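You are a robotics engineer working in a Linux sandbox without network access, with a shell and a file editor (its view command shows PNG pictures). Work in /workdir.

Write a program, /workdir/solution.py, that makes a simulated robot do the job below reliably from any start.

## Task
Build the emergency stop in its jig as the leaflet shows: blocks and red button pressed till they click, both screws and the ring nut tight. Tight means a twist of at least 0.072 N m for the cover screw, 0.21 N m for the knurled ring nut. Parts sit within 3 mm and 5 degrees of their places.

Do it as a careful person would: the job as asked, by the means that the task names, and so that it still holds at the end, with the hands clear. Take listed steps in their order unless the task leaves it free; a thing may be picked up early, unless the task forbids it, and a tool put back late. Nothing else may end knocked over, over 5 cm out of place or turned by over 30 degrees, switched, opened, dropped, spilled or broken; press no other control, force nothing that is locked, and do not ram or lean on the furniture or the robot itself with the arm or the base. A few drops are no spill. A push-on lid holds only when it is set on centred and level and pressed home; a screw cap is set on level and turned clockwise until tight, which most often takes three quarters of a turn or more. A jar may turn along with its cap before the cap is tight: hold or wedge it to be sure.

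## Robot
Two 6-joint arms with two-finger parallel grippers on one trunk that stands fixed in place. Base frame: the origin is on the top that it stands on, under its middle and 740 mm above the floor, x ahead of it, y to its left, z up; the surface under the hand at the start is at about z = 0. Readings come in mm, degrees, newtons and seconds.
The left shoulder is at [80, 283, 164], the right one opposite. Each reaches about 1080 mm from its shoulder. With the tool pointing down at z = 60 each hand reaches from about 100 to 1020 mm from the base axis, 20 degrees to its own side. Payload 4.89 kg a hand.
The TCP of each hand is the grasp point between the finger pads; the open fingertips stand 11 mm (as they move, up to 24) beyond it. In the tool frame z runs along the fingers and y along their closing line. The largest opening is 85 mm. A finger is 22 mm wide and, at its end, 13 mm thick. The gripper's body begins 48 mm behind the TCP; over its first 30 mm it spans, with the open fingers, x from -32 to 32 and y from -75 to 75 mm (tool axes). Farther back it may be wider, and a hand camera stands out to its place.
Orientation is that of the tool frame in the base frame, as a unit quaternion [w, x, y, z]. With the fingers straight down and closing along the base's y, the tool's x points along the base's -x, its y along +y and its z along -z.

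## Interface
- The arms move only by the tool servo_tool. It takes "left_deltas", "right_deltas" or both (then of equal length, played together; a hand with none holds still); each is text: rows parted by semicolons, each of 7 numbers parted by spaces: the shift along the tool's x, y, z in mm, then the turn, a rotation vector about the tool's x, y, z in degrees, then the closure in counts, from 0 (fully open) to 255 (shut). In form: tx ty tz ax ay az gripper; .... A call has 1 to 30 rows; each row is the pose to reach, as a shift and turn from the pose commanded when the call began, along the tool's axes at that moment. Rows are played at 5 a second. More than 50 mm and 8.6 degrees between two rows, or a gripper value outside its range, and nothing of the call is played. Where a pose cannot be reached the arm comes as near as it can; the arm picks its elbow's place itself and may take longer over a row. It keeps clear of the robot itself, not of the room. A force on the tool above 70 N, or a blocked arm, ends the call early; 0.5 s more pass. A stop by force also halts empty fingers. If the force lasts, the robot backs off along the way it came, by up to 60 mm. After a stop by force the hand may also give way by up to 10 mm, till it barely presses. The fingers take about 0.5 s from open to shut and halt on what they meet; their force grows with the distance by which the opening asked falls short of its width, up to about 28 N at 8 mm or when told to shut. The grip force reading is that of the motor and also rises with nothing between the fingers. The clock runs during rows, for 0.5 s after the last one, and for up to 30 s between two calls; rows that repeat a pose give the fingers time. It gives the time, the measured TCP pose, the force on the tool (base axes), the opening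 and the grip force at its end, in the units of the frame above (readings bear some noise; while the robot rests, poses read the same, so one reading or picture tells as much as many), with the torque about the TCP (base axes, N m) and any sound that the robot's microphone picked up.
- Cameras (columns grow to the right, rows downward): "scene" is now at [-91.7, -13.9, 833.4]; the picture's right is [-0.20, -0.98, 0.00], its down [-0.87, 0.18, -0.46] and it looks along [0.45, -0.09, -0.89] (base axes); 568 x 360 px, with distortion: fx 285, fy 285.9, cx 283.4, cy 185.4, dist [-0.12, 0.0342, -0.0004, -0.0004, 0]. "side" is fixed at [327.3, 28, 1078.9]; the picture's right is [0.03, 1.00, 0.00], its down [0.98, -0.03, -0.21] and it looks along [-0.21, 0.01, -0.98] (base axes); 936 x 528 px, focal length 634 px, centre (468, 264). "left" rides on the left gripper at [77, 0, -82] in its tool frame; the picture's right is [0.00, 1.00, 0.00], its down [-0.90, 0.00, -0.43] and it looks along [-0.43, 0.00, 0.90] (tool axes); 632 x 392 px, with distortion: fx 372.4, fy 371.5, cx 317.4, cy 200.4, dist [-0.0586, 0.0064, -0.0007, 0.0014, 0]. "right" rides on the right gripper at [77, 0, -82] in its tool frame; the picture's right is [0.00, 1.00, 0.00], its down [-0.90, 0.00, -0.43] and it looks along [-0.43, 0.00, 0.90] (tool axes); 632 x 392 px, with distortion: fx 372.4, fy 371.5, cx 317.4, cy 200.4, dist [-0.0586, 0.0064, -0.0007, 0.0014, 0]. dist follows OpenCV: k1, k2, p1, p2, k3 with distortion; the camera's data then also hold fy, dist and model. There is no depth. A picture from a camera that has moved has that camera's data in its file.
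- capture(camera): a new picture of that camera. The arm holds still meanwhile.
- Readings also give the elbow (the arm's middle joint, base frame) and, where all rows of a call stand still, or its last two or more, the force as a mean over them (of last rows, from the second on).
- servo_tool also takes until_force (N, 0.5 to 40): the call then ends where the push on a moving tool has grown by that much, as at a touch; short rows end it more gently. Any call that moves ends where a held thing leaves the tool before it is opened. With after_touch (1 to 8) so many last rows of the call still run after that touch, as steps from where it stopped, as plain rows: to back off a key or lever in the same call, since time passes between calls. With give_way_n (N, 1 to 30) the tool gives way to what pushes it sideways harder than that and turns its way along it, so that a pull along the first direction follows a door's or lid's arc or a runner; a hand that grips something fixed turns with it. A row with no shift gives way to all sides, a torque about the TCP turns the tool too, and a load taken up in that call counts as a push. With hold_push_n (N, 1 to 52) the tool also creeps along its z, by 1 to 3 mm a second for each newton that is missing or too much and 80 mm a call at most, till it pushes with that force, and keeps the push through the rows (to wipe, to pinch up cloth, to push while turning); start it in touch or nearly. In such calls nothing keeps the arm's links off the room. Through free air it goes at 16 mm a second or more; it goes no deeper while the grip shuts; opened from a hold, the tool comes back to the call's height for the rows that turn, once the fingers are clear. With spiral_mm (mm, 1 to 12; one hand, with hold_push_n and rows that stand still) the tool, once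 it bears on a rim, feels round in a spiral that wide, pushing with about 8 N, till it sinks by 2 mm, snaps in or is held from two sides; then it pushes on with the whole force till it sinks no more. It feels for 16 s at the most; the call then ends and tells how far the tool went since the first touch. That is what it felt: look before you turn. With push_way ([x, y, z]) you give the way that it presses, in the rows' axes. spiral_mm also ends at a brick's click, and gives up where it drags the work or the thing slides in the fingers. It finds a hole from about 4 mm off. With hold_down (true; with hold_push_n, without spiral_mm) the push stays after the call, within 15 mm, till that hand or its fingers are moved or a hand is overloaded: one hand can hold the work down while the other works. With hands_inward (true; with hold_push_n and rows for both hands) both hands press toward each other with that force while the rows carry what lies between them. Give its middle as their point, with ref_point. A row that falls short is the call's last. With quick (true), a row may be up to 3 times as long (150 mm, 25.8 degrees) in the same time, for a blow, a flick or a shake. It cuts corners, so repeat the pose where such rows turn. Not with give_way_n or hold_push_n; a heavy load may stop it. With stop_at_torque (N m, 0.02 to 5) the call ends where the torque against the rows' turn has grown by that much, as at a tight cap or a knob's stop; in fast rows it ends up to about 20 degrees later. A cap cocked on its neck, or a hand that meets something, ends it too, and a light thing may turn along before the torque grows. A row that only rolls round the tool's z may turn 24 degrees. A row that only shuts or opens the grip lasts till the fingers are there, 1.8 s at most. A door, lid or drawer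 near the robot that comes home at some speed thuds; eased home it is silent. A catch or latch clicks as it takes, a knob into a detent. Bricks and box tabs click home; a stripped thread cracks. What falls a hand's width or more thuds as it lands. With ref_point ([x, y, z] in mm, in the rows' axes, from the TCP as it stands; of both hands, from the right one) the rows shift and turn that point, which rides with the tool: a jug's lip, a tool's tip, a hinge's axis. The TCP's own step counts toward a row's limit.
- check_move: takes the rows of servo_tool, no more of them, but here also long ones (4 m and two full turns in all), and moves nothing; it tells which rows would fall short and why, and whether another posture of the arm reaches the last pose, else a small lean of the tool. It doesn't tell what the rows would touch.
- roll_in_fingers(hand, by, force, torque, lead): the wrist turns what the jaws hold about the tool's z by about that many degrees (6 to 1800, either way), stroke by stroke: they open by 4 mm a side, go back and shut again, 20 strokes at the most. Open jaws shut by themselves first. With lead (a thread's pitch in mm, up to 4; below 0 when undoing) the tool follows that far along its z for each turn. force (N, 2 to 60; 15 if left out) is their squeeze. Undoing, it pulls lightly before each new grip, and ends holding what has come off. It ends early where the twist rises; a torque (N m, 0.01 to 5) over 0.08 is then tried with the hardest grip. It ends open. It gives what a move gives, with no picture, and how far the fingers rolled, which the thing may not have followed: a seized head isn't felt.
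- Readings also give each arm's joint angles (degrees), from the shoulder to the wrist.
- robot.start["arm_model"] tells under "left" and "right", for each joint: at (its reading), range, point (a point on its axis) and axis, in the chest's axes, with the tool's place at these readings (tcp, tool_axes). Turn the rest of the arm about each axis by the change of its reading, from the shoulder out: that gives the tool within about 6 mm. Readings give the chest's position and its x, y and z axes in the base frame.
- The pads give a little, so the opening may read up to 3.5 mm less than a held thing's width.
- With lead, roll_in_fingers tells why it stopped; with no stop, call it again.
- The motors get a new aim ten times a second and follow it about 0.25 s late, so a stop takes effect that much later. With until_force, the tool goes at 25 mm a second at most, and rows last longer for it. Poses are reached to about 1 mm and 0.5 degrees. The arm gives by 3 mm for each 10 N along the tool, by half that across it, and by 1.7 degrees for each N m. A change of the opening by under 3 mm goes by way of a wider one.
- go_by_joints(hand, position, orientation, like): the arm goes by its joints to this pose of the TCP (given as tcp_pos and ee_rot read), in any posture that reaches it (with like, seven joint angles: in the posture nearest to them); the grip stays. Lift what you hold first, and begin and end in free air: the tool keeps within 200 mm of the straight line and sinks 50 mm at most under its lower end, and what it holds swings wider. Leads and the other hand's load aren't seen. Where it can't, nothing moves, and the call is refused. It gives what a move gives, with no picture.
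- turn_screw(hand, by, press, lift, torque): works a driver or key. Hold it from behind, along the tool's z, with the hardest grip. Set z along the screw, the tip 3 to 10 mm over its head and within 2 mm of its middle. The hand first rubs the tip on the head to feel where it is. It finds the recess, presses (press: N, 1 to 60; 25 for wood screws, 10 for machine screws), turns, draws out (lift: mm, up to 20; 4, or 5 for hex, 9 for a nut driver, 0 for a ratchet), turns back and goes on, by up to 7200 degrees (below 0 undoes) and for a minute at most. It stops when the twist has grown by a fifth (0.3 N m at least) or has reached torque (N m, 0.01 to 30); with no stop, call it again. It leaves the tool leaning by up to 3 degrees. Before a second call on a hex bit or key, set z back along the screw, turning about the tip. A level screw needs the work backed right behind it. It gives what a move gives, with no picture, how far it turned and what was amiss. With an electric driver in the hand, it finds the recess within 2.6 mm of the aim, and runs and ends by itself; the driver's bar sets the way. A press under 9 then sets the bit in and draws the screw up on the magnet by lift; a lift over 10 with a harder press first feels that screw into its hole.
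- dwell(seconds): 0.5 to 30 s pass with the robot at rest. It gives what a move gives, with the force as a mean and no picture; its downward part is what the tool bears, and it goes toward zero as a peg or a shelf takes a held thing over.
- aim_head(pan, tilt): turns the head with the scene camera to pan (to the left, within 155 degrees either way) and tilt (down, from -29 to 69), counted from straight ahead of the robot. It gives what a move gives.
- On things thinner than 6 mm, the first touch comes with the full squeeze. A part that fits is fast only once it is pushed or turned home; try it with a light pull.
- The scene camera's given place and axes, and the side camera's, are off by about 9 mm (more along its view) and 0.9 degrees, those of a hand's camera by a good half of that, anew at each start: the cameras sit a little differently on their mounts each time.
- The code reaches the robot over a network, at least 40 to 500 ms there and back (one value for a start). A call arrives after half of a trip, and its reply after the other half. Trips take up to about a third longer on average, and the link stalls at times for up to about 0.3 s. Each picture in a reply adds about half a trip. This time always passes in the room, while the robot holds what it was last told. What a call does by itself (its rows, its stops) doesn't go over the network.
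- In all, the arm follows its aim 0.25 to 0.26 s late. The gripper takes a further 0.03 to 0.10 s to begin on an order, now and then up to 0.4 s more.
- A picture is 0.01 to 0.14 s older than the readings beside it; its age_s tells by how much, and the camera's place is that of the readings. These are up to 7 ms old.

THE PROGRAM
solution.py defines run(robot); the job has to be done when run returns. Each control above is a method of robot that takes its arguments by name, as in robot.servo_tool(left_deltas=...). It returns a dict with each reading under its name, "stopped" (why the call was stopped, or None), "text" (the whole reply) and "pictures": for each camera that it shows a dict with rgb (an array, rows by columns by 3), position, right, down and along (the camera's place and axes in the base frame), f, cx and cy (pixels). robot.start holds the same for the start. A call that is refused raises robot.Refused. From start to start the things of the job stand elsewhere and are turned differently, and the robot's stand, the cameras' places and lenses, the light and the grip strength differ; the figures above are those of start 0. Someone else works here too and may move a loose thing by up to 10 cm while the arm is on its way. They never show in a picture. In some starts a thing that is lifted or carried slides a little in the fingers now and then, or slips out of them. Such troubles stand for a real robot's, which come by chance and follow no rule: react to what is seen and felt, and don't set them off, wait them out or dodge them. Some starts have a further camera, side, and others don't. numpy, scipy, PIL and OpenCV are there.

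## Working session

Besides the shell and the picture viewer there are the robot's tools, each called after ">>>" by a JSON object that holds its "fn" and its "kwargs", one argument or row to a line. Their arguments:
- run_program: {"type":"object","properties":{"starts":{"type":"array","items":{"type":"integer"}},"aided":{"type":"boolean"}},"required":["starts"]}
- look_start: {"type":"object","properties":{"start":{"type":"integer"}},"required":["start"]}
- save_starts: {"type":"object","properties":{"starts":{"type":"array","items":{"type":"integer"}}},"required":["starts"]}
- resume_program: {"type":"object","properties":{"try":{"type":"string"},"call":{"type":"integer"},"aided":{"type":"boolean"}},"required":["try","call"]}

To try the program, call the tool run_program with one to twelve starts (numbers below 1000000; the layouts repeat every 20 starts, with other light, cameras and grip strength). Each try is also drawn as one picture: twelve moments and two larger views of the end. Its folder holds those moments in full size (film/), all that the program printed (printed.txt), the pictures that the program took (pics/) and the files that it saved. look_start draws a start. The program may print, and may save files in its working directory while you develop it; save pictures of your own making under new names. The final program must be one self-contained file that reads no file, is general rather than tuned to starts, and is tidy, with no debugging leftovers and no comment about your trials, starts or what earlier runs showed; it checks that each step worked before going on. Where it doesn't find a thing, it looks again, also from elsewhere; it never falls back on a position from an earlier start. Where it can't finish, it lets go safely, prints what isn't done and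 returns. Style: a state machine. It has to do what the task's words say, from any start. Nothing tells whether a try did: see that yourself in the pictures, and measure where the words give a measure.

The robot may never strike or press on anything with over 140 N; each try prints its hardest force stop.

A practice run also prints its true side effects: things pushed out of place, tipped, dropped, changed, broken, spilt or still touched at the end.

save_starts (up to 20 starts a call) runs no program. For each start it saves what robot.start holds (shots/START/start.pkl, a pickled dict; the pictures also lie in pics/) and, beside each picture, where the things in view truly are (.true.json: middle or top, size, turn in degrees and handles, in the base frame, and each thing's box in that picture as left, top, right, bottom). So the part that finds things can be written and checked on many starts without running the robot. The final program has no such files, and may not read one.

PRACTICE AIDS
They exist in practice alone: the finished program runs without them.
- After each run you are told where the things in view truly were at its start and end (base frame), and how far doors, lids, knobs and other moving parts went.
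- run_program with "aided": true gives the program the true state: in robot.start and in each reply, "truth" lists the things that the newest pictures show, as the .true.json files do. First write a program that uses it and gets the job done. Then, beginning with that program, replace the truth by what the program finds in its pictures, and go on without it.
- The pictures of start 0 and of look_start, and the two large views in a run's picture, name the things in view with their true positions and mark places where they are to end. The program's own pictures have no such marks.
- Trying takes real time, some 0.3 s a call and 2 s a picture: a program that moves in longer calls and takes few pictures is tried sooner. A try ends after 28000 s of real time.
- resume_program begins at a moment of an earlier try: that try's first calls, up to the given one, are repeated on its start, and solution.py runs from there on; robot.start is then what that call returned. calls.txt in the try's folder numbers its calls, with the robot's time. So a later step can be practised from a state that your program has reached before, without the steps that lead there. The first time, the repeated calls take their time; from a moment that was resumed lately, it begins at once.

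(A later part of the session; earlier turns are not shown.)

```bash
cd /workdir && cat dev/harness.py lg.sh; ./lg.sh 039_start8 COVER | head -120
```

```text
# ---- development harness
import pickle,time,traceback,os,sys
np.set_printoptions(precision=1,suppress=True,linewidth=200)
LOG=open('log.txt','w'); T0=time.time(); N=[0]; PIC=[0]; JOB=[None]; TRUTH={}
def log(*a):
    import builtins; builtins.print(*a,file=LOG,flush=True)
_print=print
def print(*a): _print(*a); log('PRINT',*a)
def tyaw(q): return round(bearing((turn(-swing(-UP,q.R[:,2]))@q.R@DOWNWARD)[:,0]))
def extra(o):
    skip=('left_','right_','chest','head','t:','left joints','right joints','taken','truth')
    return ' | '.join(l[:260] for l in o['text'].split('\n') if l and not l.startswith(skip))
_call=Rig.call
def call(self,control,**kw):
    N[0]+=1
    try: o=_call(self,control,**kw)
    except Blocked as e: log('  REFUSED',e,kw); raise
    h=kw.get('hand') or kw.get('camera') or next((h for h in SIDE if h+'_deltas' in kw),None)
    if control=='capture':
        PIC[0]+=1; a=self.arms[h]
        pickle.dump(dict(hand=h,picture=o['pictures'][h],truth=o.get('truth'),mount=(a.mount.p,a.mount.R),load=a.load and (a.load.thing.name,a.load.pose.p,a.load.pose.R),readings={k:v for k,v in self.readings.items() if k not in('pictures','truth','arm_model')}),open(f'p{PIC[0]:03d}.pkl','wb'))
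        TRUTH['now']=o.get('truth') or []
        log(f'  #{N[0]} pic p{PIC[0]:03d} {h}')
    elif h:
        a=self.arms[h]; q=a.pose; opt={k:v for k,v in kw.items() if not k.endswith('deltas') and k not in('hand','push_way')}
        log(f"  #{N[0]} t{o['t']:.0f} {control[:5]} {h[0]} n{kw.get(h+'_deltas','').count(';')+1} {q.p} y{tyaw(q)} l{lean_of(q):.1f} F{a.force} w{a.width} g{a.read('gripper_force'):.0f}",opt or '',extra(o))
    return o
Rig.call=call
NAMES={'contact':'contact block','terminal':'terminal block','cover':'switch cover','screw ':'cover screw','ring nut':'nut','legend':'legend','button':'button','screwdriver':'driver'}
def truth_of(name,near):
    key=next((v for k,v in NAMES.items() if k in name+' '),name)
    C=[t for t in TRUTH.get('now',[]) if key in t['name'] and not(key=='screw' and 'driver' in t['name'])]
    if not C: return ''
    t=min(C,key=lambda t:norm(np.array(t['centre'])-near)); return f"TRUE {np.array(t['centre'])} y{t['yaw']} t{t.get('tilt')} err {near-np.array(t['centre'])}"
def wrapfn(owner,name,after):
    f=getattr(owner,name) if owner else globals()[name]
    def g(*a,**k):
        r=f(*a,**k); after(r,*a,**k); return r
    if owner: setattr(owner,name,g)
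    else: globals()[name]=g
def _spot(r,self,views,thing,near=None): log(' spot',thing.name,r and (thing.middle,round(thing.pose.yaw),round(thing.pose.tilt)))
wrapfn(Scout,'spot',_spot)
def _finds(r,self,views,thing,near=None):
    if near is None or r==[] and False: log('  finds',thing.name,[(round(f.overlap,2),round(f.agreement,2)) for f in r[:3]])
wrapfn(Scout,'finds',_finds)
def _conf(r,self,view,thing): log(' confirm',thing.name,thing.pose and f'{thing.middle} y{thing.pose.yaw:.1f} t{thing.pose.tilt:.0f} {truth_of(thing.name,thing.middle)}')
wrapfn(Scout,'confirm',_conf)
wrapfn(Scout,'examine',lambda r,self,thing: log(' examine',thing.name,thing.pose and f'{thing.middle} y{thing.pose.yaw:.1f} t{thing.pose.tilt:.0f} {truth_of(thing.name,thing.middle)}'))
wrapfn(Scout,'neighbour_moved',lambda r,*a: r and log(' NEIGHBOUR MOVED'))
def _held(r,view,shape,pose):
    t=view.arm.load.thing; w=view.tool@r[0]
    log(f' held {t.name} d{r[0].apply(shape.middle)-pose.apply(shape.middle)} rot{rotvec_of(r[0].R@pose.R.T)} a{r[1]:.2f} at{r[0].p} tilt {w.tilt:.1f}',truth_of(t.name,w.apply(shape.middle)))
wrapfn(None,'fit_held',_held)
wrapfn(None,'fit_height',lambda r,*a: log(f' height {r[0]:.1f} a{r[1]:.2f}'))
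wrapfn(Hands,'line_up',lambda r,self,arm: log(' case',np.round(r.p-self.case.pose.p,2).tolist(),round(r.yaw-self.case.pose.yaw,2)))
def _grip(g,arms,thing,*a): log(' grip',thing.name,g and f'{g.arm.hand} y{tyaw(g.tool)} l{lean_of(g.tool):.0f} w{g.width} o{g.opening} c{g.cost:.0f} end {g.end.p} y{tyaw(g.end)} l{lean_of(g.end):.0f}')
wrapfn(None,'choose_grip',_grip)
wrapfn(Screwdriver,'effort',lambda r,self,arm: log(f' twist {r[0]:.3f} wt {r[1]:.1f} tip {arm.load.pose.p}',[t['yaw'] for t in self.rig.readings.get('truth',[]) if 'cover screw' in t['name']]))
wrapfn(Scout,'calibrate',lambda r,self,arm,jig: log(' calib',arm.hand,arm.mount.p,r[0].p,[(round(q.yaw,1),round(a,2)) for q,a in r[1]]))
_succeeds=succeeds
def succeeds(move,*a):
    try: move(*a)
    except Blocked as e: log('  blocked:',e); return False
    return True
SHAPES=dict(JIG=JIG,CASE=CASE,TRAY=TRAY,CONTACT=CONTACT,TERMINAL=TERMINAL,COVER=COVER,SCREW=SCREW,RING=RING,NUT=NUT,BUTTON=BUTTON,DRIVER=DRIVER,LEAFLET=LEAFLET)
CLASSES=[Pose,Solid,Shape,Thing,View,Load,Arm,Rig,Scout,Hands,Screwdriver,Job]
class Pk(pickle.Pickler):
    def persistent_id(s,o):
        for k,v in SHAPES.items():
            if o is v: return k
        for c in CLASSES:
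            if o is c: return c.__name__
        if isinstance(o,type(JOB[0].act)): return repr(o.__name__)
        if isinstance(o,Step): return 'Step.'+o.name
        if o is JOB[0].rig.robot: return 'robot'
def load_job(f,robot):
    class U(pickle.Unpickler):
        def persistent_load(s,k): return robot if k=='robot' else eval(k)
    return U(open(f,'rb')).load()
_act=Job.act
def act(self):
    log(f"STEP {self.step.name} call {N[0]} t{self.rig.readings['t']:.0f} real {time.time()-T0:.0f}")
    if self.step.name==globals().get('STOP_AT'): raise SystemExit
    if not self.views:
        r=self.rig.readings; self.rig.readings={k:v for k,v in r.items() if k!='pictures'}
        Pk(open(f'job_{N[0]:04d}_{self.step.name}.pkl','wb')).dump(self)
    _act(self)
Job.act=act
def run(robot):
    if globals().get('RESUME'):
        job=load_job(RESUME,robot); job.rig.readings.update(robot.start); job.actions={k:(getattr(job,a[0]),*a[1:]) for k,a in job.actions.items()}; [a.take_aim() for a in job.rig.arms.values()]; N[0]=int(os.path.basename(RESUME).split('_')[1])
    else: job=Job(robot); pickle.dump(robot.start,open('start.pkl','wb'))
    JOB[0]=job
    try: job.run()
    except SystemExit: pass
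    except Exception: log(traceback.format_exc()); _print(traceback.format_exc()[-400:])
    log(f"END call {N[0]} t{job.rig.readings['t']:.0f} real {time.time()-T0:.0f}")
_press=Hands.press_in
def press_in(self,arm,seat,bottom):
    l=arm.load; goal=self.case.pose@seat.pose; e0=(arm.pose@l.pose).p-goal.p
    r=_press(self,arm,seat,bottom); e=(arm.pose@l.pose).p-goal.p
    log(f' TAP {l.thing.name} {r} from {e0} to {e} tool{arm.pose.R.T@(e*(1-UP))}')
    return r
Hands.press_in=press_in
#!/bin/bash
# lg.sh run_start FROM TO [width]: compact log
sed -n "/STEP $2 /,/STEP ${3:-ZZZ} /p" /workdir/runs/$1/log.txt | grep -v -E ' n1 .*g[0-9]+ *$| pic p| dwell ' | sed -e 's/the force on the tool changed by as much as was asked.*/F/; s/stopped in row/st/; s/  */ /g; s/until_force/uf/' -e "s/{'by.*}//; s/the twist at the wrist rose.*/TWIST/; s/fingers rolled/rolled/; s/ servo / /; s/'hold_push_n'/hp/; s/'stop_at_torque'/sat/" | cut -c1-${4:-220}
STEP COVER call 96 t309 real 639
 grip cover left y135 l0 w58 o76.0 c5 end [170.1 -50. 63. ] y90 l0
 #97 t316 l n20 [ 126.3 -118.6 107.9] y-68 l0.4 F[-0.2 0.1 0.2] w75.6 g0 
 #98 t321 l n22 [ 83.2 -218.7 106.8] y134 l0.2 F[-0.3 -0.2 -0.2] w75.6 g0 
 confirm cover [ 85. -219.2 25. ] y134.2 t0 TRUE [ 85. -219. 25.] y134.0 t0 err [-0. -0.2 -0. ]
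 #100 t327 l n19 [ 85.2 -219.3 32.1] y134 l0.2 F[-0.4 0.1 -0.6] w75.6 g0 {'uf': 4} 
 #101 t329 l n3 [ 85.1 -219.3 32.5] y134 l0.2 F[ 0.8 -0.1 -0.4] w58.1 g39 
 #102 t331 l n5 [ 84.9 -218.9 78.3] y134 l0.0 F[ 0.4 -0.5 -0.6] w58.1 g39 
 #103 t337 l n22 [ 127.4 -134.4 108.9] y-68 l0.1 F[ 0.3 0.1 -0.6] w58.1 g39 
 #104 t342 l n22 [170.7 -50.1 101.2] y90 l0.3 F[-0.3 -0.1 -0.8] w58.1 g39 
 held cover d[0.2 0.4 0.1] rot[-0.1 -0. 0. ] a0.67 at[-0.1 0.4 32.2] tilt 0.3 TRUE [171. -50. 94.] y90.0 t0 err [-0.7 -0. -0. ]
 case [-0.2, -0.05, 0.0] 0.05
 #107 t347 l n9 [170.4 -50.4 69.2] y90 l0.3 F[-0.3 0.5 -0.5] w58.1 g38 {'uf': 3.0} 
 #110 t352 l n10 [170.4 -50.5 62.6] y90 l0.2 F[ 0. -1.3 0.7] w58.1 g39 {'uf': 10} st 9 (left hand): F
 TAP cover True from [-0.1 -0.6 7.1] to [-0.1 -0.4 0.4] tool[ 0.4 0.1 -0. ]
 #111 t353 l n3 [170.4 -50.5 62.5] y90 l0.0 F[ 0. -0.3 0.1] w67.1 g0 
 #112 t355 l n3 [170. -49.6 112.6] y90 l0.0 F[-1.4 0.6 0. ] w67.1 g0 
 height 0.2 a0.79
STEP FIRST_SCREW call 113 t355 real 690
 grip first screw left y135 l0 w9 o27.0 c26 end [170.1 -1. 90. ] y-15 l0
 #114 t362 l n8 [210. 150.1 133.9] y135 l0.3 F[ 0.6 -0.3 -0.2] w27.1 g0 
 confirm first screw [210.1 149.7 27. ] y90.0 t0 TRUE [210. 150. 27.] y-90.0 t0 err [ 0.1 -0.3 0. ]
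 #116 t370 l n19 [210.8 149.8 60.4] y135 l0.3 F[-0.4 0. -0.2] w27.1 g0 {'uf': 4} 
 #118 t372 l n3 [210. 149.6 60.6] y135 l0.2 F[-0.1 0.1 0.8] w8.7 g38 
 #119 t374 l n5 [209.6 150.5 104.6] y135 l0.2 F[-0.5 0. -0.1] w8.7 g39 
 #120 t380 l n21 [170.5 -0.8 133.4] y-15 l0.2 F[ 0.4 -0.1 -0.3] w8.7 g39 
 held first screw d[4.1 0.2 0.4] rot[ 1. 12.6 -0. ] a0.73 at[ 8.8 -0.2 55.4] tilt 12.6 TRUE [171. -1. 100.] y120.0 t0 err [-4.3 1.5 -0.5]
 case [0.63, 0.0, 0.0] 0.24
 #122 t382 l n2 [167.3 -1.1 134.2] y-15 l12.9 F[ 0.4 0.5 -0.4] w8.7 g39 
 #123 t383 l n3 [167. -1. 122.7] y-15 l12.8 F[ 0.5 -0.1 0.4] w8.7 g39 {'uf': 3.0} 
 #126 t387 l n25 [167.3 -0.9 118.6] y-15 l12.8 F[-0.4 0.1 0.5] w8.7 g39 {'uf': 3} st 5 (left hand): F
 TAP first screw False from [ 0.5 -0.1 42.7] to [ 0.9 0.1 38.7] tool[-0.9 0.3 0.2]
 #129 t391 l n25 [166. 0. 118.8] y-15 l12.6 F[-0.3 0.3 0.8] w8.7 g39 {'uf': 3} st 5 (left hand): F
 TAP first screw False from [-0.2 1.1 43.6] to [-0.5 1. 38.8] tool[ 0.7 0.8 -0.1]
 #132 t394 l n25 [167. -2. 118.4] y-15 l12.8 F[-0.7 -0.2 0.7] w8.7 g38 {'uf': 3} st 4 (left hand): F
 TAP first screw False from [ 0.8 -0.6 41.8] to [ 0.6 -1.6 38.5] tool[-0.9 -1.4 0.2]
 #135 t398 l n25 [167.5 -0.4 118.5] y-15 l12.2 F[0.7 0. 0.7] w8.7 g39 {'uf': 3} st 5 (left hand): F
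 TAP first screw False from [ 0.5 1.3 43. ] to [ 0.6 0.6 38.5] tool[-0.4 0.8 0.1]
 #138 t402 l n25 [165.9 -0.4 118.6] y-14 l12.9 F[0.3 0.1 1. ] w8.7 g39 {'uf': 3} st 4 (left hand): F
 TAP first screw False from [-0.6 -0.5 42.2] to [-0.4 0.2 38.7] tool[ 0.4 0.1 -0.1]
 #141 t405 l n25 [168.2 -1.2 118.5] y-15 l12.8 F[-0.8 0.1 0.8] w8.7 g39 {'uf': 3} st 5 (left hand): F
 TAP first screw False from [ 1.6 -0.2 42.6] to [ 1.8 -0.2 38.6] tool[-1.8 0.3 0.4]
 #144 t409 l n25 [166.5 0.8 118.6] y-15 l12.8 F[ 0.8 -0.2 0.5] w8.7 g39 {'uf': 3} st 5 (left hand): F
 TAP first screw False from [ 0.2 1.2 43.1] to [ 0.1 1.4 38.7] tool[ 0.3 1.4 -0. ]
 #147 t413 l n25 [166.3 -2.1 118.8] y-15 l12.8 F[-0.7 -0.2 0.7] w8.7 g39 {'uf': 3} st 4 (left hand): F
 TAP first screw False from [-0.1 -0.8 42.5] to [-0.1 -1.1 38.9] tool[-0.2 -1.1 0. ]
 #148 t414 l n3 [166.2 -1.7 133.4] y-15 l12.8 F[-0.3 -0.1 0.5] w8.7 g38 
 held first screw d[-6.5 0.1 -3.8] rot[ -0.1 -16.4 -0. ] a0.66 at[-4. -0. 52.1] tilt 16.5 TRUE [173. -3. 101.] y120.0 t13 err [ 2.2 -0.1 3.6]
 case [1.0, -0.48, 0.0] -0.03
 #150 t416 l n3 [169.7 -2.9 130.5] y-15 l4.1 F[0.2 0. 0.2] w8.7 g39 
 #151 t418 l n3 [170.9 -1.9 119.6] y-15 l4.0 F[ 0.3 -0.4 0.5] w8.7 g38 {'uf': 3.0} st 3 (left hand): F
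 #154 t422 l n28 [170. -2.7 119.4] y-15 l4.0 F[-0.8 0.4 -0.1] w8.7 g38 {'uf': 3} st 4 (left hand): F
 TAP first screw False from [ 1. -0.3 46.4] to [ 0.5 -1.2 43.2] tool[-0.8 -1. -0.1]
 #157 t426 l n27 [170.1 -1.9 119.8] y-15 l3.4 F[-0.1 -0.3 -0.2] w8.7 g39 {'uf': 3} st 4 (left hand): F
 TAP first screw False from [ 0.9 -0. 46.1] to [ 1.1 -0.5 43.6] tool[-1.2 -0.2 -0.1]
 #160 t429 l n28 [170.9 -2.8 119.4] y-15 l4.0 F[0.3 0. 0.6] w8.7 g39 {'uf': 3} st 4 (left hand): F
 TAP first screw False from [ 1.2 -1. 46.3] to [ 1.4 -1.3 43.2] tool[-1.7 -0.9 -0.1]
 #163 t433 l n28 [171.5 -1.8 119.6] y-15 l4.0 F[-0.1 -1. -0.1] w8.7 g39 {'uf': 3} st 5 (left hand): F
 TAP first screw False from [ 1.8 0. 46.3] to [ 2. -0.3 43.4] tool[-2. 0.2 -0.1]
 #166 t436 l n27 [168.9 -2. 119.9] y-15 l3.6 F[0.5 0.5 1.1] w8.7 g39 {'uf': 3} st 4 (left hand): F
 TAP first screw False from [ 0.5 0.1 46. ] to [-0.2 -0.5 43.7] tool[ 0. -0.5 -0. ]
 #169 t440 l n28 [172. -3.1 119.5] y-15 l4.1 F[-0.7 0.2 1.3] w8.7 g39 {'uf': 3} st 4 (left hand): F
 TAP first screw False from [ 2.3 -1.4 46.3] to [ 2.4 -1.6 43.3] tool[-2.7 -0.9 -0.2]
 #172 t443 l n28 [170.2 -0.1 119.5] y-15 l4.1 F[ 0.6 -0.3 0.2] w8.7 g39 {'uf': 3} st 4 (left hand): F
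 TAP first screw False from [ 0.7 1.3 46.5] to [ 0.6 1.5 43.3] tool[-0.2 1.6 0. ]
 #175 t447 l n28 [170.3 -3.4 119.6] y-15 l3.6 F[0.6 0.2 1.1] w8.7 g38 {'uf': 3} st 4 (left hand): F
 TAP first screw False from [-0.1 -1.5 46.6] to [ 1.2 -1.9 43.4] tool[-1.7 -1.5 -0.1]
 #176 t448 l n2 [169.9 -3.3 130.8] y-15 l3.6 F[0.4 0. 0.4] w8.7 g39 
 held first screw d[-0. 0.1 -0. ] rot[ 0.1 -0. -0. ] a0.61 at[-4. -0. 52.1] tilt 0.3 TRUE [168. -2. 97.] y120.0 t4 err [ 2.8 -0.7 3.6]
 case [1.08, -0.48, 0.0] 0.09
 #179 t451 l n3 [169.7 -1.4 119.6] y-15 l4.1 F[ 0.1 0.3 -0.2] w8.7 g39 {'uf': 3.0} st 3 (left hand): F
 #182 t455 l n27 [170.5 -2.2 119.5] y-15 l3.6 F[ 0.5 -0.2 -0.3] w8.7 g39 {'uf': 3} st 4 (left hand): F
 TAP first screw False from [ 0.4 -0.5 45.6] to [ 1.5 -0.7 43.3] tool[-1.6 -0.3 -0.1]
 #185 t459 l n28 [169.5 -2. 119.7] y-15 l4.1 F[0. 0.4 0.3] w8.7 g38 {'uf': 3} st 4 (left hand): F
 TAP first screw False from [ 0.9 -0.5 47. ] to [ 0.2 -0.1 43.5] tool[-0.2 -0. -0. ]
 #188 t462 l n28 [170.3 -2.7 119.6] y-15 l4.1 F[0.5 0.4 1.1] w8.7 g38 {'uf': 3} st 4 (left hand): F
 TAP first screw False from [ 1. -1.3 46.8] to [ 1. -0.8 43.4] tool[-1.2 -0.5 -0.1]
 #191 t466 l n28 [171.2 -2.1 119.5] y-15 l3.7 F[ 0. -0.1 0.5] w8.7 g39 {'uf': 3} st 4 (left hand): F
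 TAP first screw False from [ 0.9 -0.3 46.8] to [ 1.9 -0.8 43.3] tool[-2.1 -0.3 -0.1]
 #194 t469 l n28 [168.8 -1.9 119.6] y-15 l4.1 F[-0.4 -0.2 0. ] w8.7 g39 {'uf': 3} st 4 (left hand): F
 TAP first screw False from [-0.4 -0. 46.8] to [-0.5 -0. 43.4] tool[ 0.5 -0.1 0. ]
 #197 t473 l n28 [171.5 -2.7 119.4] y-15 l4.1 F[ 0.8 -0.7 0.2] w8.7 g39 {'uf': 3} st 4 (left hand): F
 TAP first screw False from [ 2.2 -1.5 47.4] to [ 2.2 -0.8 43.2] tool[-2.3 -0.2 -0.2]
 #200 t476 l n28 [170.1 -1.9 119.5] y-15 l3.4 F[0.5 0.7 0.2] w8.7 g39 {'uf': 3} st 5 (left hand): F
 TAP first screw False from [ 1.5 0.6 46.3] to [ 1.2 -0.5 43.3] tool[-1.3 -0.2 -0.1]
 #203 t480 l n28 [170.5 -3.6 119.7] y-15 l3.8 F[-0.1 0.3 0.4] w8.7 g39 {'uf': 3} st 4 (left hand): F
 TAP first screw False from [ 0.9 -1.4 46.7] to [ 1.2 -2.2 43.5] tool[-1.7 -1.9 -0.1]
 #204 t481 l n2 [170.4 -3.2 130.5] y-15 l4.1 F[-0.4 -0.1 -0.3] w8.7 g38 
 held first screw d[-0. 0.1 0. ] rot[-0.1 0.1 -0. ] a0.61 at[-4. 0.1 52.1] tilt 0.3 TRUE [168. -2. 97.] y120.0 t5 err [ 3.1 -0.4 3.3]
 case [0.93, -0.11, 0.0] 0.06
 #207 t485 l n3 [170. -1.7 119.6] y-15 l3.8 F[ 0.2 0. -0.2] w8.7 g39 {'uf': 3.0} st 3 (left hand): F
 #210 t488 l n28 [170. -1.7 119.6] y-15 l3.6 F[-0.1 0. -0.4] w8.7 g39 {'uf': 3} st 4 (left hand): F
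 TAP first screw False from [ 1.2 0.1 46.3] to [ 1.1 0.2 43.4] tool[-1. 0.5 -0.1]
 #213 t492 l n28 [170.6 -1.9 119.5] y-15 l3.9 F[ 0.4 -0.2 0.4] w8.7 g38 {'uf': 3} st 4 (left hand): F
 TAP first screw False from [ 0.6 0. 46.3] to [ 1.3 -0.4 43.3] tool[-1.3 -0. -0.1]
 #216 t496 l n27 [170.2 -3.1 119.5] y-15 l3.8 F[0.1 0.6 0.1] w8.7 g39 {'uf': 3} st 4 (left hand): F
 TAP first screw False from [ 1.1 -0.1 46.2] to [ 0.9 -1.6 43.3] tool[-1.2 -1.4 -0.1]
 #219 t499 l n28 [170.8 -0.5 119.7] y-15 l4.1 F[-0.2 -0.5 1.6] w8.7 g39 {'uf': 3} st 4 (left hand): F
 TAP first screw False from [ 1.9 1.4 46.4] to [ 1.5 1.5 43.5] tool[-1.1 1.8 -0. ]
 #222 t502 l n28 [168.8 -2.6 119.4] y-15 l3.8 F[-0.7 -0.1 0.1] w8.7 g38 {'uf': 3} st 4 (left hand): F
 TAP first screw False from [-0.7 -0. 46.8] to [-0.5 -1.1 43.2] tool[ 0.2 -1.2 0. ]
 #225 t506 l n27 [171.2 -2.8 119.6] y-15 l3.4 F[ 1.1 -0.5 0.3] w8.7 g38 {'uf': 3} st 4 (left hand): F
 TAP first screw False from [ 2.1 -1.3 46.2] to [ 2.3 -1.3 43.4] tool[-2.5 -0.7 -0.2]
 #228 t510 l n28 [170.4 -0. 119.7] y-15 l4.0 F[ 0.3 -0.4 0.2] w8.7 g39 {'uf': 3} st 4 (left hand): F
 TAP first screw False from [ 0.8 0.8 46.6] to [ 1. 1.5 43.5] tool[-0.6 1.7 -0. ]
 #231 t513 l n28 [169.6 -3.2 119.6] y-15 l4.2 F[-0.2 -0.1 0.3] w8.7 g38 {'uf': 3} st 4 (left hand): F
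 TAP first screw False from [ 0.1 -1.7 46.4] to [ 0.2 -1.2 43.4] tool[-0.5 -1.1 -0.1]
 #232 t514 l n2 [169.9 -3.5 129.8] y-15 l4.2 F[-0.2 0.2 -0.9] w8.7 g39 
PRINT Trouble with setting in the first screw: the first screw does not go into its place
 #233 t521 l n24 [211.1 149.9 103.1] y135 l3.9 F[ 0.3 -0.2 -0.5] w8.7 g38 
 held first screw d[-0.1 0.1 -0.6] rot[-1. 1.2 0. ] a0.71 at[-3.7 0.5 51.6] tilt 1.6 TRUE [212. 148. 71.] y-90.0 t5 err [-2.1 1.8 2.4]
 #235 t523 l n10 [212. 148.8 84.6] y135 l3.4 F[-0.2 0.5 1.1] w8.7 g39 {'uf': 3.0} st 7 (left hand): F
 #236 t525 l n3 [211.2 148.7 84.4] y135 l3.0 F[0.7 0.6 0. ] w17.5 g0 
 #237 t526 l n3 [209.2 151.4 134.7] y135 l3.1 F[ 0.4 -0.2 0.4] w17.5 g0 
STEP FIRST_SCREW call 237 t526 real 928
 grip first screw left y30 l0 w9 o27.0 c21 end [170.1 -0.7 90. ] y-180 l1
 #238 t535 l n16 [211. 149.8 162.7] y30 l0.3 F[-0.5 -0.3 0.6] w27.7 g0 
 confirm first screw None
 #240 t538 l n4 [208.7 150.2 114.5] y30 l0.2 F[-0.6 0.3 0. ] w84.9 g0 
 finds first screw []
```

```bash
cd /workdir && cat src/d_vision.py
```

```text
# ------------------------------------------------------------------ vision

def camera_pose(picture):
    u, _, vt = np.linalg.svd(np.c_[picture["right"], picture["down"], picture["along"]])
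    return Pose(np.array(picture["position"], float), u @ vt)


def finger_solids(opening):
    tip, pad = fingertip(opening), opening / 2
    return [solid for s in BOTH for solid in (Solid(tip - 40, tip, 11, 6.5, y=s * (pad + 6.5)),
                                              Solid(tip - 62, tip - 22, 14, 9, y=s * (pad + 13)),
                                              Solid(tip - 68, tip - 38, 18, 17, y=s * (pad + 17)))]


class View:
    """A picture from a hand's camera; sight tells for each pixel how far the robot itself lets it see."""

    def __init__(self, picture, arm, robot_spheres):
        self.rgb, self.arm, self.tool = picture["rgb"].astype(np.float32), arm, arm.pose
        self.size = vec(*self.rgb.shape[1::-1])
        self.focal = vec(picture["f"], picture.get("fy", picture["f"]))
        self.centre = vec(picture["cx"], picture["cy"])
        self.dist = np.array(picture.get("dist", np.zeros(5)), float)
        fingers = self.paint(self.tool.apply(s.corners) for s in finger_solids(arm.width))
        self.sight = np.full(fingers.shape, np.inf, np.float32)
        spheres = zip(self.pose.inv().apply(robot_spheres[0]), robot_spheres[1])
        for centre, radius in sorted(spheres, key=lambda s: -s[0][2]):
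            if centre[2] > 1.5 * radius and norm(centre[:2]) < 1.3 * centre[2] + radius:
                u, v = self.pixels(centre[None])[0]
                cv2.circle(self.sight, (int(u), int(v)), int(self.focal[0] * (radius + 14) / centre[2]),
                           centre[2] - 0.3 * radius, -1)
        self.sight[cv2.dilate(fingers, np.ones((5, 5), np.uint8)) > 0] = 0
        self.blind = np.isfinite(self.sight).astype(np.uint8)

    @property
    def pose(self):
        return self.tool @ self.arm.mount

    @cached_property
    def colours(self):
        """Masks of the colours, judged against the green of the bench."""
        rgb = cv2.GaussianBlur(self.rgb, (0, 0), 0.8) + 4
        greenish = 3 * rgb[..., 1] > 1.1 * rgb.sum(2)
        bench = np.median(rgb[greenish], axis=0) if greenish.mean() > 0.01 else vec(80, 100, 86)
        r, g, b = np.log(rgb / bench).transpose(2, 0, 1)
        light, r, b = (r + g + b) / 3, r - g, b - g
        red = (r > 0.42) & (r + 0.6 * b > 0.5)
        neutral = (np.hypot(r - 0.2, b - 0.14) < 0.13) & (r + b > 0.17) & (self.blind == 0)
        return {"bench": np.hypot(r, b) < 0.1, "red": red, "green": (r + b < -0.16) & (r < 0),
                "yellow": (b < -0.42) & (np.abs(r - 0.33) < 0.18) & (light > -0.5),
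                "wood": (r > 0.22) & (r - b > 0.36) & ~red, "blue": (b - 0.5 * r > 0.28) & (self.blind == 0),
                "grey": neutral, "white": neutral & (light > -0.3) & (r - b > 0.08),
                "steel": (r - b < 0.36) & (r + b > 0.17) & (b < 0.25) & ~red & (self.blind == 0),
                "black": (neutral & (light < 0.2)) | ((light < -1) & (r > 0.1) & ~red & (self.blind == 0))}

    def pixels(self, points):
        """Where points given in the camera's frame show."""
        k1, k2, p1, p2, k3 = self.dist
        x, y = (points[:, :2] / np.maximum(points[:, 2:], 5)).T
        r = np.minimum(x * x + y * y, 2.0)
        gain = 1 + r * (k1 + r * (k2 + r * k3))
        return np.c_[x * gain + 2 * p1 * x * y + p2 * (r + 2 * x * x),
                     y * gain + 2 * p2 * x * y + p1 * (r + 2 * y * y)] * self.focal + self.centre

    def project(self, points):
        return self.pixels(self.pose.inv().apply(points))

    def hit(self, pixel, z):
        """The point at height z that shows at this pixel, or None."""
        lens = np.array([[self.focal[0], 0, self.centre[0]], [0, self.focal[1], self.centre[1]], UP])
        pose = self.pose
        ray = pose.R @ np.append(cv2.undistortPoints(np.reshape(pixel, (1, 1, 2)), lens, self.dist), 1)
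        return pose.p + ray * (z - pose.p[2]) / ray[2] if ray[2] < -0.3 else None

    def paint(self, clouds):
        """A mask of the convex outlines of these sets of points."""
        mask = np.zeros(self.rgb.shape[:2], np.uint8)
        for cloud in clouds:
            fill_outline(mask, self.project(cloud))
        return mask

    def shows(self, points):
        """Whether points given in the camera's frame are in sight."""
        pixels = self.pixels(points)
        u, v = np.clip(pixels, 0, self.size - 1).astype(int).T
        return ((pixels > 6) & (pixels < self.size - 7)).all(1) & (points[:, 2] < self.sight[v, u])

    def nearest_edges(self, pixels, normals, reach):
        """For each pixel: how far along its normal the likeliest edge lies, and how strong it is."""
        steps, profiles = np.arange(-reach - 2.5, reach + 2.6, 0.5), 0
        for side in (-1, 0, 1):
            spots = pixels[:, None] + steps[:, None] * normals[:, None] + side * (normals[:, ::-1] * (1, -1))[:, None]
            profiles += cv2.remap(self.rgb, spots.astype(np.float32), None, cv2.INTER_CUBIC,
                                  borderMode=cv2.BORDER_REPLICATE) / 3
        slope = 2 * norm(gaussian_filter1d(profiles, 1.2, axis=1, order=1)) * 110 / max(self.rgb[::8, ::8].mean(), 40)
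        before, here, after = slope[:, :-2], slope[:, 1:-1], slope[:, 2:]
        steps = steps[1:-1]
        peaks = here * ((here > before) & (here >= after) & (np.abs(steps) <= reach))
        best = np.arange(len(pixels)), (np.sqrt(peaks) * np.exp(-0.5 * (steps / reach) ** 2)).argmax(1)
        between = 0.5 * (before - after)[best] / np.minimum((before - 2 * here + after)[best], -1e-6)
        return steps[best[1]] + 0.5 * np.clip(between, -1, 1), peaks[best]


def fill_outline(mask, pixels, value=1):
    corners = np.round(np.clip(pixels, -3000, 3000) * 16).astype(np.int32)
    cv2.fillConvexPoly(mask, cv2.convexHull(corners), value, shift=4)


@dataclass
class Sighting:
    """A shape in a view; place(x) gives the poses of camera and shape for the unknowns x."""
    view: View
    shape: Shape
    place: callable
    covers: list = ()       # things that may stand before it

    def in_camera(self, x):
        eye, pose = self.place(x)
        return eye.inv() @ pose

    def matches(self, x, reach):
        """The shape's edge points in sight, with the pixels, normals and weights of the edges found for them."""
        view, (eye, pose), seen = self.view, self.place(x), self.in_camera(x)
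        points, along = self.shape.edges(seen.inv().p)
        pixels = view.pixels(seen.apply(points))
        normals = unit(view.pixels(seen.apply(points + 0.2 * along)) - pixels)[:, ::-1] * (-1, 1)
        keep = view.shows(seen.apply(points))
        for thing in self.covers:
            keep &= ~thing.hides(pose.apply(points), eye.p)
        if not keep.any():
            return points[keep], pixels[keep], normals[keep], np.zeros(0)
        offsets, strengths = view.nearest_edges(pixels[keep], normals[keep], reach)
        weights = np.clip((strengths - 3) / 12, 0, 1)
        return points[keep], pixels[keep] + offsets[:, None] * normals[keep], normals[keep], weights


def misses(sightings, found, x):
    """How far each edge point lies from the edge found for it, in pixels."""
    return [((s.view.pixels(s.in_camera(x).apply(points)) - pixels) * normals).sum(1)
            for s, (points, pixels, normals, _) in zip(sightings, found)]


def adjust(sightings, found, x, spread, reach):
    """One robust Gauss-Newton step for unknowns that are zero, give or take spread."""
    first, *moved = [np.concatenate(misses(sightings, found, x + e)) for e in (0, *0.01 * np.eye(len(x)))]
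    slopes, prior = (np.array(moved) - first).T / 0.01, 0.25 / np.square(spread)
    weights, step = np.concatenate([f[3] for f in found]), 0 * x
    for scale in np.geomspace(reach, max(0.3, reach / 5), 6):
        weighted = slopes.T * weights / (1 + ((first + slopes @ step) / scale) ** 2)
        step = -np.linalg.solve(weighted @ slopes + np.diag(prior), weighted @ first + prior * x)
    return x + step


def fit_edges(sightings, spread, reaches=(5, 3, 2, 1.5), x=None):
    """The unknowns that lay the shapes' edges on those in the pictures, and for each
    sighting the share of its edge points that then agree."""
    x = np.zeros(len(spread)) if x is None else x
    for reach in reaches:
        found = [s.matches(x, reach) for s in sightings]
        x = adjust(sightings, found, x, spread, reach)
    return x, [float((np.minimum(3 * f[3], 1) * (np.abs(m) < 0.8)).sum() / (len(m) + 2))
               for m, f in zip(misses(sightings, found, x), found)]


def slid(pose, x):
    """The pose moved over the bench by x[0], x[1] and turned about the vertical by x[2]."""
    return pose.turned(x[2] * UP).shifted(vec(x[0], x[1], 0))


def nudged(pose, x):
    """The pose shifted by x[:3] and turned by x[3:6] in its own axes."""
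    return pose @ Pose(x[:3], turn(x[3:6]))


def best_fit(sighting, spread, starts, reaches=(3, 2, 1.5)):
    """Fits from one start after another, till the edges agree well; gives the best unknowns and agreement."""
    best = None, -1.0
    for start in starts:
        x, (agreement,) = fit_edges([sighting], spread, reaches, np.array(start, float))
        if agreement > best[1] + 0.03:
            best = x, agreement
        if agreement > 0.7:
            break
    return best


def refine(view, shape, pose, covers=()):
    """The pose on the bench that fits the picture's edges best, and how well they agree."""
    eye = view.pose
    starts = [0 * UP] + [norm(eye.p - pose.p) / 60 * toward(pose.yaw + a) for a in (0, 180, 90, 270)]
    x, agreement = best_fit(Sighting(view, shape, lambda x: (eye, slid(pose, x)), covers), (4, 4, 8), starts)
    return slid(pose, x), agreement


def fit_held(view, shape, pose):
    """The pose in the tool frame of a thing that may have slid or swung between the pads, and its agreement."""
    pivot, down = vec(0, 0, 15), -view.tool.R[2] * (1, 0, 1)
    step = math.degrees(2.5 / norm(pose.apply(shape.corners) - pivot).max())    # moves its far end by 2.5 mm

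    def held(x):
        return pose.turned(step * x[3:6], pivot).shifted(x[:3] + 2.5 * x[6] * down)

    sighting = Sighting(view, shape, lambda x: (view.arm.mount, held(x)))
    x, agreement = best_fit(sighting, (0.5, 0.3, 0.5, 0.3, 0.3, 0.15, 0.1), [np.zeros(7)])
    if agreement < 0.7:
        starts = sorted(itertools.product(range(-3, 4), range(-1, 4)), key=lambda s: abs(s[0]) + abs(s[1]))
        other = best_fit(sighting, (0.5, 0.3, 0.5, 0.5, 2, 0.15, 2), [(0, 0, 0, 0, a, 0, b) for a, b in starts])
        if other[0][6] < 3.6 and other[1] - 0.015 * (abs(other[0][4]) + abs(other[0][6])) > agreement + 0.05:
            x, agreement = other
    return held(x), agreement


def fit_height(view, shape, seat, covers):
    """How far a part stands above its seat, and how well the edges then agree."""
    sighting = Sighting(view, shape, lambda x: (view.pose, seat.shifted(x)), covers)
    x, agreement = best_fit(sighting, (0.3, 0.3, 4), [z * UP for z in (0, 2.5, 5, 8)])
    return x[2], agreement


def calibrate(arm, views, rough, jig, case):
    """Fits the camera's place on the hand to views of the jig (rough: its pose as each view has it).
    Gives that place, the poses of jig and case, and how well each view agrees."""
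    found = []
    for view, pose in zip(views, rough):
        alone = Sighting(view, JIG, lambda x, view=view, pose=pose: (view.pose, nudged(pose, x)))
        found.append(alone.matches(fit_edges([alone], (6, 6, 10, 1, 1, 2), (12, 8, 5, 3, 2))[0], 1.5))

    def sightings(shape, place):
        return [Sighting(v, shape, lambda x, v=v: (v.tool @ nudged(arm.mount, x), place(x))) for v in views]

    def jig_at(x):
        return slid(jig, x[6:9])

    def case_at(x):
        return slid(case, x[6:9] + x[9:12])

    x, spread = np.zeros(12), (5, 5, 8, 1, 1, 1, 10, 10, 3, 0.7, 0.7, 0.7)
    for reach in (30, 10, 3):
        x = adjust(sightings(JIG, jig_at), found, x, spread, reach)
    x, agreements = fit_edges(sightings(JIG, jig_at) + sightings(CASE, case_at), spread, (3, 2, 1.5, 1.5), x)
    return nudged(arm.mount, x), jig_at(x), case_at(x), np.reshape(agreements, (2, -1))


# ----------------------------------------------------------------- finding

STANDING, ON_SIDE, ON_END, UPSIDE_DOWN = (0, 0, 0), (90, 0, 0), (0, 90, 0), (180, 0, 0)
RESTS = {JIG: [STANDING], TRAY: [STANDING], LEAFLET: [(0, 26, 0)], DRIVER: [(0, 87.5, 0)],
         CONTACT: [STANDING, ON_SIDE, ON_END], TERMINAL: [STANDING, ON_SIDE, ON_END, UPSIDE_DOWN],
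         COVER: [STANDING, ON_END, ON_SIDE], RING: [STANDING], NUT: [STANDING, ON_END],
         SCREW: [(0, 87, 0)], BUTTON: [(0, 60, 0), UPSIDE_DOWN]}
NEUTRALS = ("grey", "steel", "black", "white")
IN_TRAY = {SCREW: -25.0, RING: 12.0, NUT: 0.0, BUTTON: -10.0}     # a part's foot above the tray's top, in its holder


@dataclass
class Find:
    pose: Pose
    overlap: float
    ground: float
    likely: float           # a bonus for the way of resting
    agreement: float = 0.0

    @property
    def score(self):
        return self.overlap + 0.4 * self.agreement + self.likely

    def credible(self, shape):
        return self.score > 0.85 and self.agreement > (0.3 if shape in (DRIVER, SCREW) else 0.55)


def resting(shape, axes):
    """The pose with these axes in which the shape rests on the bench, with its middle over the origin."""
    x, y, _ = axes @ shape.middle
    return Pose(-vec(x, y, (shape.corners @ axes[2]).min()), axes)


def climb(shape, pose, score):
    """The best pose on the bench near this one, by steps that get smaller, and its score."""
    best, turns = score(pose), shape.period > 0 or pose.tilt > 5
    step = np.clip(0.06 * np.ptp(shape.corners, axis=0).max(), 3, 40)
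    for size in step * 0.5 ** np.arange(4):
        for _ in range(12):
            tries = [pose.shifted(size * toward(a)) for a in (0, 90, 180, 270)]
            tries += [pose.turned(s * size / step * 8 * UP, pose.apply(shape.middle)) for s in BOTH if turns]
            scores = [score(q) for q in tries]
            if max(scores) <= best:
                break
            best, pose = max(scores), tries[int(np.argmax(scores))]
    return pose, best


class Finder:
    """Looks in one view for a shape, by laying its outline on the patches of its colour."""

    def __init__(self, view, shape, others):
        self.view, self.shape, self.others = view, shape, others
        self.solids = [s for s in shape.bodies if s.colour == shape.colour]
        self.to_camera = view.pose.inv()
        self.unseen = 0.03 if shape is LEAFLET else 0.25    # how much a hidden part of the outline counts against it
        taken = view.paint(t.pose.apply(s.corners) for t in others if t.shape is not TRAY for s in t.shape.bodies
                           if (t.shape is LEAFLET or s.colour == shape.colour or shape.colour in NEUTRALS)
                           and self.to_camera.apply(t.pose.apply(s.corners))[:, 2].min() > 10)
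        taken = cv2.dilate(taken, np.ones((7, 7), np.uint8))
        own = (view.colours[shape.colour] & (taken == 0)).astype(np.uint8)
        own = cv2.morphologyEx(own, cv2.MORPH_CLOSE, np.ones((3, 3), np.uint8))
        self.patches = cv2.findContours(own, cv2.RETR_EXTERNAL, cv2.CHAIN_APPROX_SIMPLE)[0]
        self.own = cv2.drawContours(own, self.patches, -1, 1, -1)
        self.ground = view.colours["bench"] | view.colours["wood"]
        against = np.where((view.blind | taken) > 0, self.unseen, np.where(self.ground, 1.0, 0.45))
        self.against = (against * (1 - self.own)).astype(np.float32)

    def outlines(self, pose, ground):
        return [self.view.pixels(self.to_camera.apply(np.maximum(pose.apply(s.corners), (-1e4, -1e4, ground))))
                for s in self.solids]

    def overlap(self, pose, ground):
        shared, joined = self.areas(pose, ground)
        return shared / joined

    def areas(self, pose, ground):
        """The shared and the joined area of the outline and the pixels of its colour in and near it."""
        outlines = self.outlines(pose, ground)
        low, high = np.vstack(outlines).min(0), np.vstack(outlines).max(0)
        band = int(np.clip(0.25 * min(np.ptp(o, axis=0).max() for o in outlines), 3, 60))
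        (u0, v0), (u1, v1) = np.clip([low - band, high + band + 1], 0, self.view.size).astype(int)
        if u1 - u0 < 4 or v1 - v0 < 4:
            return 0.0, 1.0
        inside = np.zeros((v1 - v0, u1 - u0), np.uint8)
        for outline in outlines:
            fill_outline(inside, outline - (u0, v0))
        own, seen = self.own[v0:v1, u0:u1], cv2.countNonZero(inside)
        near = cv2.dilate(inside, np.ones((2 * band + 1, 2 * band + 1), np.uint8))
        whole = seen if (low > 0).all() and (high < self.view.size).all() else max(seen, area_of(outlines))
        against = cv2.mean(self.against[v0:v1, u0:u1], inside)[0] * seen + self.unseen * (whole - seen)
        return cv2.countNonZero(own & inside), cv2.countNonZero(own & near) + against + 1

    def rests(self, pixel):
        """The ways that the shape may rest where this pixel shows: (pose, height of the ground, bonus)."""
        shape, ground, rests = self.shape, 0.0, []
        for base in self.others:
            if base.shape in (TRAY, JIG) and shape not in (TRAY, JIG, LEAFLET):
                top = base.shape.solids[0]
                spot = self.view.hit(pixel, top.z1 + 10)
                if spot is not None and (np.abs(base.pose.inv().apply(spot)[:2]) < top.half[:2] + 3).all():
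                    ground = top.z1
                    if base.shape is TRAY and shape in IN_TRAY:
                        rests.append((upright(z=ground + IN_TRAY[shape], yaw=base.pose.yaw), ground, 0.1))
        for tilt in RESTS[shape]:
            rests.append((resting(shape, turn(tilt)).raised(ground), ground, -0.05 * (tilt != RESTS[shape][0])))
        return rests

    def finds_at(self, pixel, area):
        finds = []
        for rest, ground, likely in self.rests(pixel):
            period = 360 if rest.tilt > 5 else self.shape.period
            starts = []
            for solid in self.solids if self.shape is DRIVER else [max(self.solids, key=lambda s: s.half.prod())]:
                spot = self.view.hit(pixel, max(rest.apply(solid.middle)[2], ground + 2))
                if spot is None or norm(spot[:2]) > 700:
                    continue
                pose = rest.shifted((spot - rest.apply(solid.middle)) * (1 - UP))
                if self.unseen / 2 < area / max(area_of(self.outlines(pose, ground)), 1) < 5:
                    starts += [pose.turned(yaw * UP, spot) for yaw in np.arange(0, max(period, 1), 20)]
            if self.shape is LEAFLET:   # it faces the robot's work
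                starts = [q for q in starts if abs(wrap(q.yaw - bearing(q.p - self.others[0].pose.p))) < 60]
            starts.sort(key=lambda q: -self.overlap(q, ground))
            chosen = starts[:1] + [q for q in starts[1:] if q.angle_to(starts[0]) > 50][:1]
            finds += [Find(*climb(self.shape, q, lambda q: self.overlap(q, ground)), ground, likely) for q in chosen]
        return finds

    def on_bench(self, patch):
        """Whether bench or wood shows round the patch."""
        rim = cv2.drawContours(np.zeros_like(self.own), [patch], -1, 1, 21) > self.own
        return self.ground[rim].mean() > 0.15

    def covers(self, pose):
        return [t for t in self.others if norm(t.middle - pose.p) < 220]

    def refined(self, find):
        pose, agreement = refine(self.view, self.shape, find.pose, self.covers(find.pose))
        overlap = self.overlap(pose, find.ground)
        if overlap < find.overlap - 0.08:
            return replace(find, agreement=agreement)
        return replace(find, pose=pose, overlap=max(overlap, find.overlap), agreement=agreement)

    def finds(self, near=None, within=150.0):
        """The likely poses of the shape in the view (near a point, if one is given), best first."""
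        finds = []
        patches = (p for p in sorted(self.patches, key=cv2.contourArea, reverse=True)
                   if cv2.contourArea(p) >= 8 and self.on_bench(p))
        for moments in map(cv2.moments, itertools.islice(patches, 12)):
            pixel = vec(moments["m10"], moments["m01"]) / moments["m00"]
            spot = self.view.hit(pixel, 25)
            if spot is not None and (near is None or norm((spot - near)[:2]) < within):
                finds += self.finds_at(pixel, moments["m00"])
        finds = sorted((f for f in finds if f.overlap > 0.35), key=lambda f: -f.overlap - f.likely)[:6]
        return sorted(map(self.refined, finds), key=lambda f: -f.score)

    def again(self, thing):
        """The find at the place where the thing is thought to be."""
        return self.refined(Find(thing.pose, self.overlap(thing.pose, thing.ground), thing.ground, 0.05))


def seen_by_all(finders, find):
    """The find as it fits the views of all these finders together."""
    sightings = [Sighting(f.view, f.shape, lambda x, f=f: (f.view.pose, slid(find.pose, x)), f.covers(find.pose))
                 for f in finders]
    x, agreements = fit_edges(sightings, (4, 4, 8))
    pose = slid(find.pose, x)
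    shared, joined = np.sum([finder.areas(pose, find.ground) for finder in finders], axis=0)
    return replace(find, pose=pose, overlap=shared / joined, agreement=np.average(agreements, weights=np.add(agreements, 0.3)))


def area_of(outlines):
    return sum(cv2.contourArea(cv2.convexHull(o.astype(np.float32))) for o in outlines)


def find_leaflet(views, jig):
    """The pose of the standing leaflet, of which each view may show only a part, or None."""
    finders, fits = [Finder(view, LEAFLET, [jig]) for view in views], []

    def overlap(pose):
        shared, joined = np.sum([finder.areas(pose, 0.0) for finder in finders], axis=0)
        return shared / joined

    def printed(pose):
        return sum((v.paint([pose.apply(LEAFLET.corners)]) & v.colours["yellow"]).sum() for v in views) > 40

    for rough in [find.pose for finder in finders for find in finder.finds()[:2] if printed(find.pose)]:
        sightings = [Sighting(v, LEAFLET, lambda x, v=v: (v.pose, slid(rough, x))) for v in views]
        x, agreements = fit_edges(sightings, (20, 20, 8), (30, 20, 12, 8, 5, 3, 2))
        fits.append((overlap(slid(rough, x)) + 0.5 * max(agreements), slid(rough, x)))
    return max(fits, key=lambda fit: fit[0])[1] if fits else None
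```

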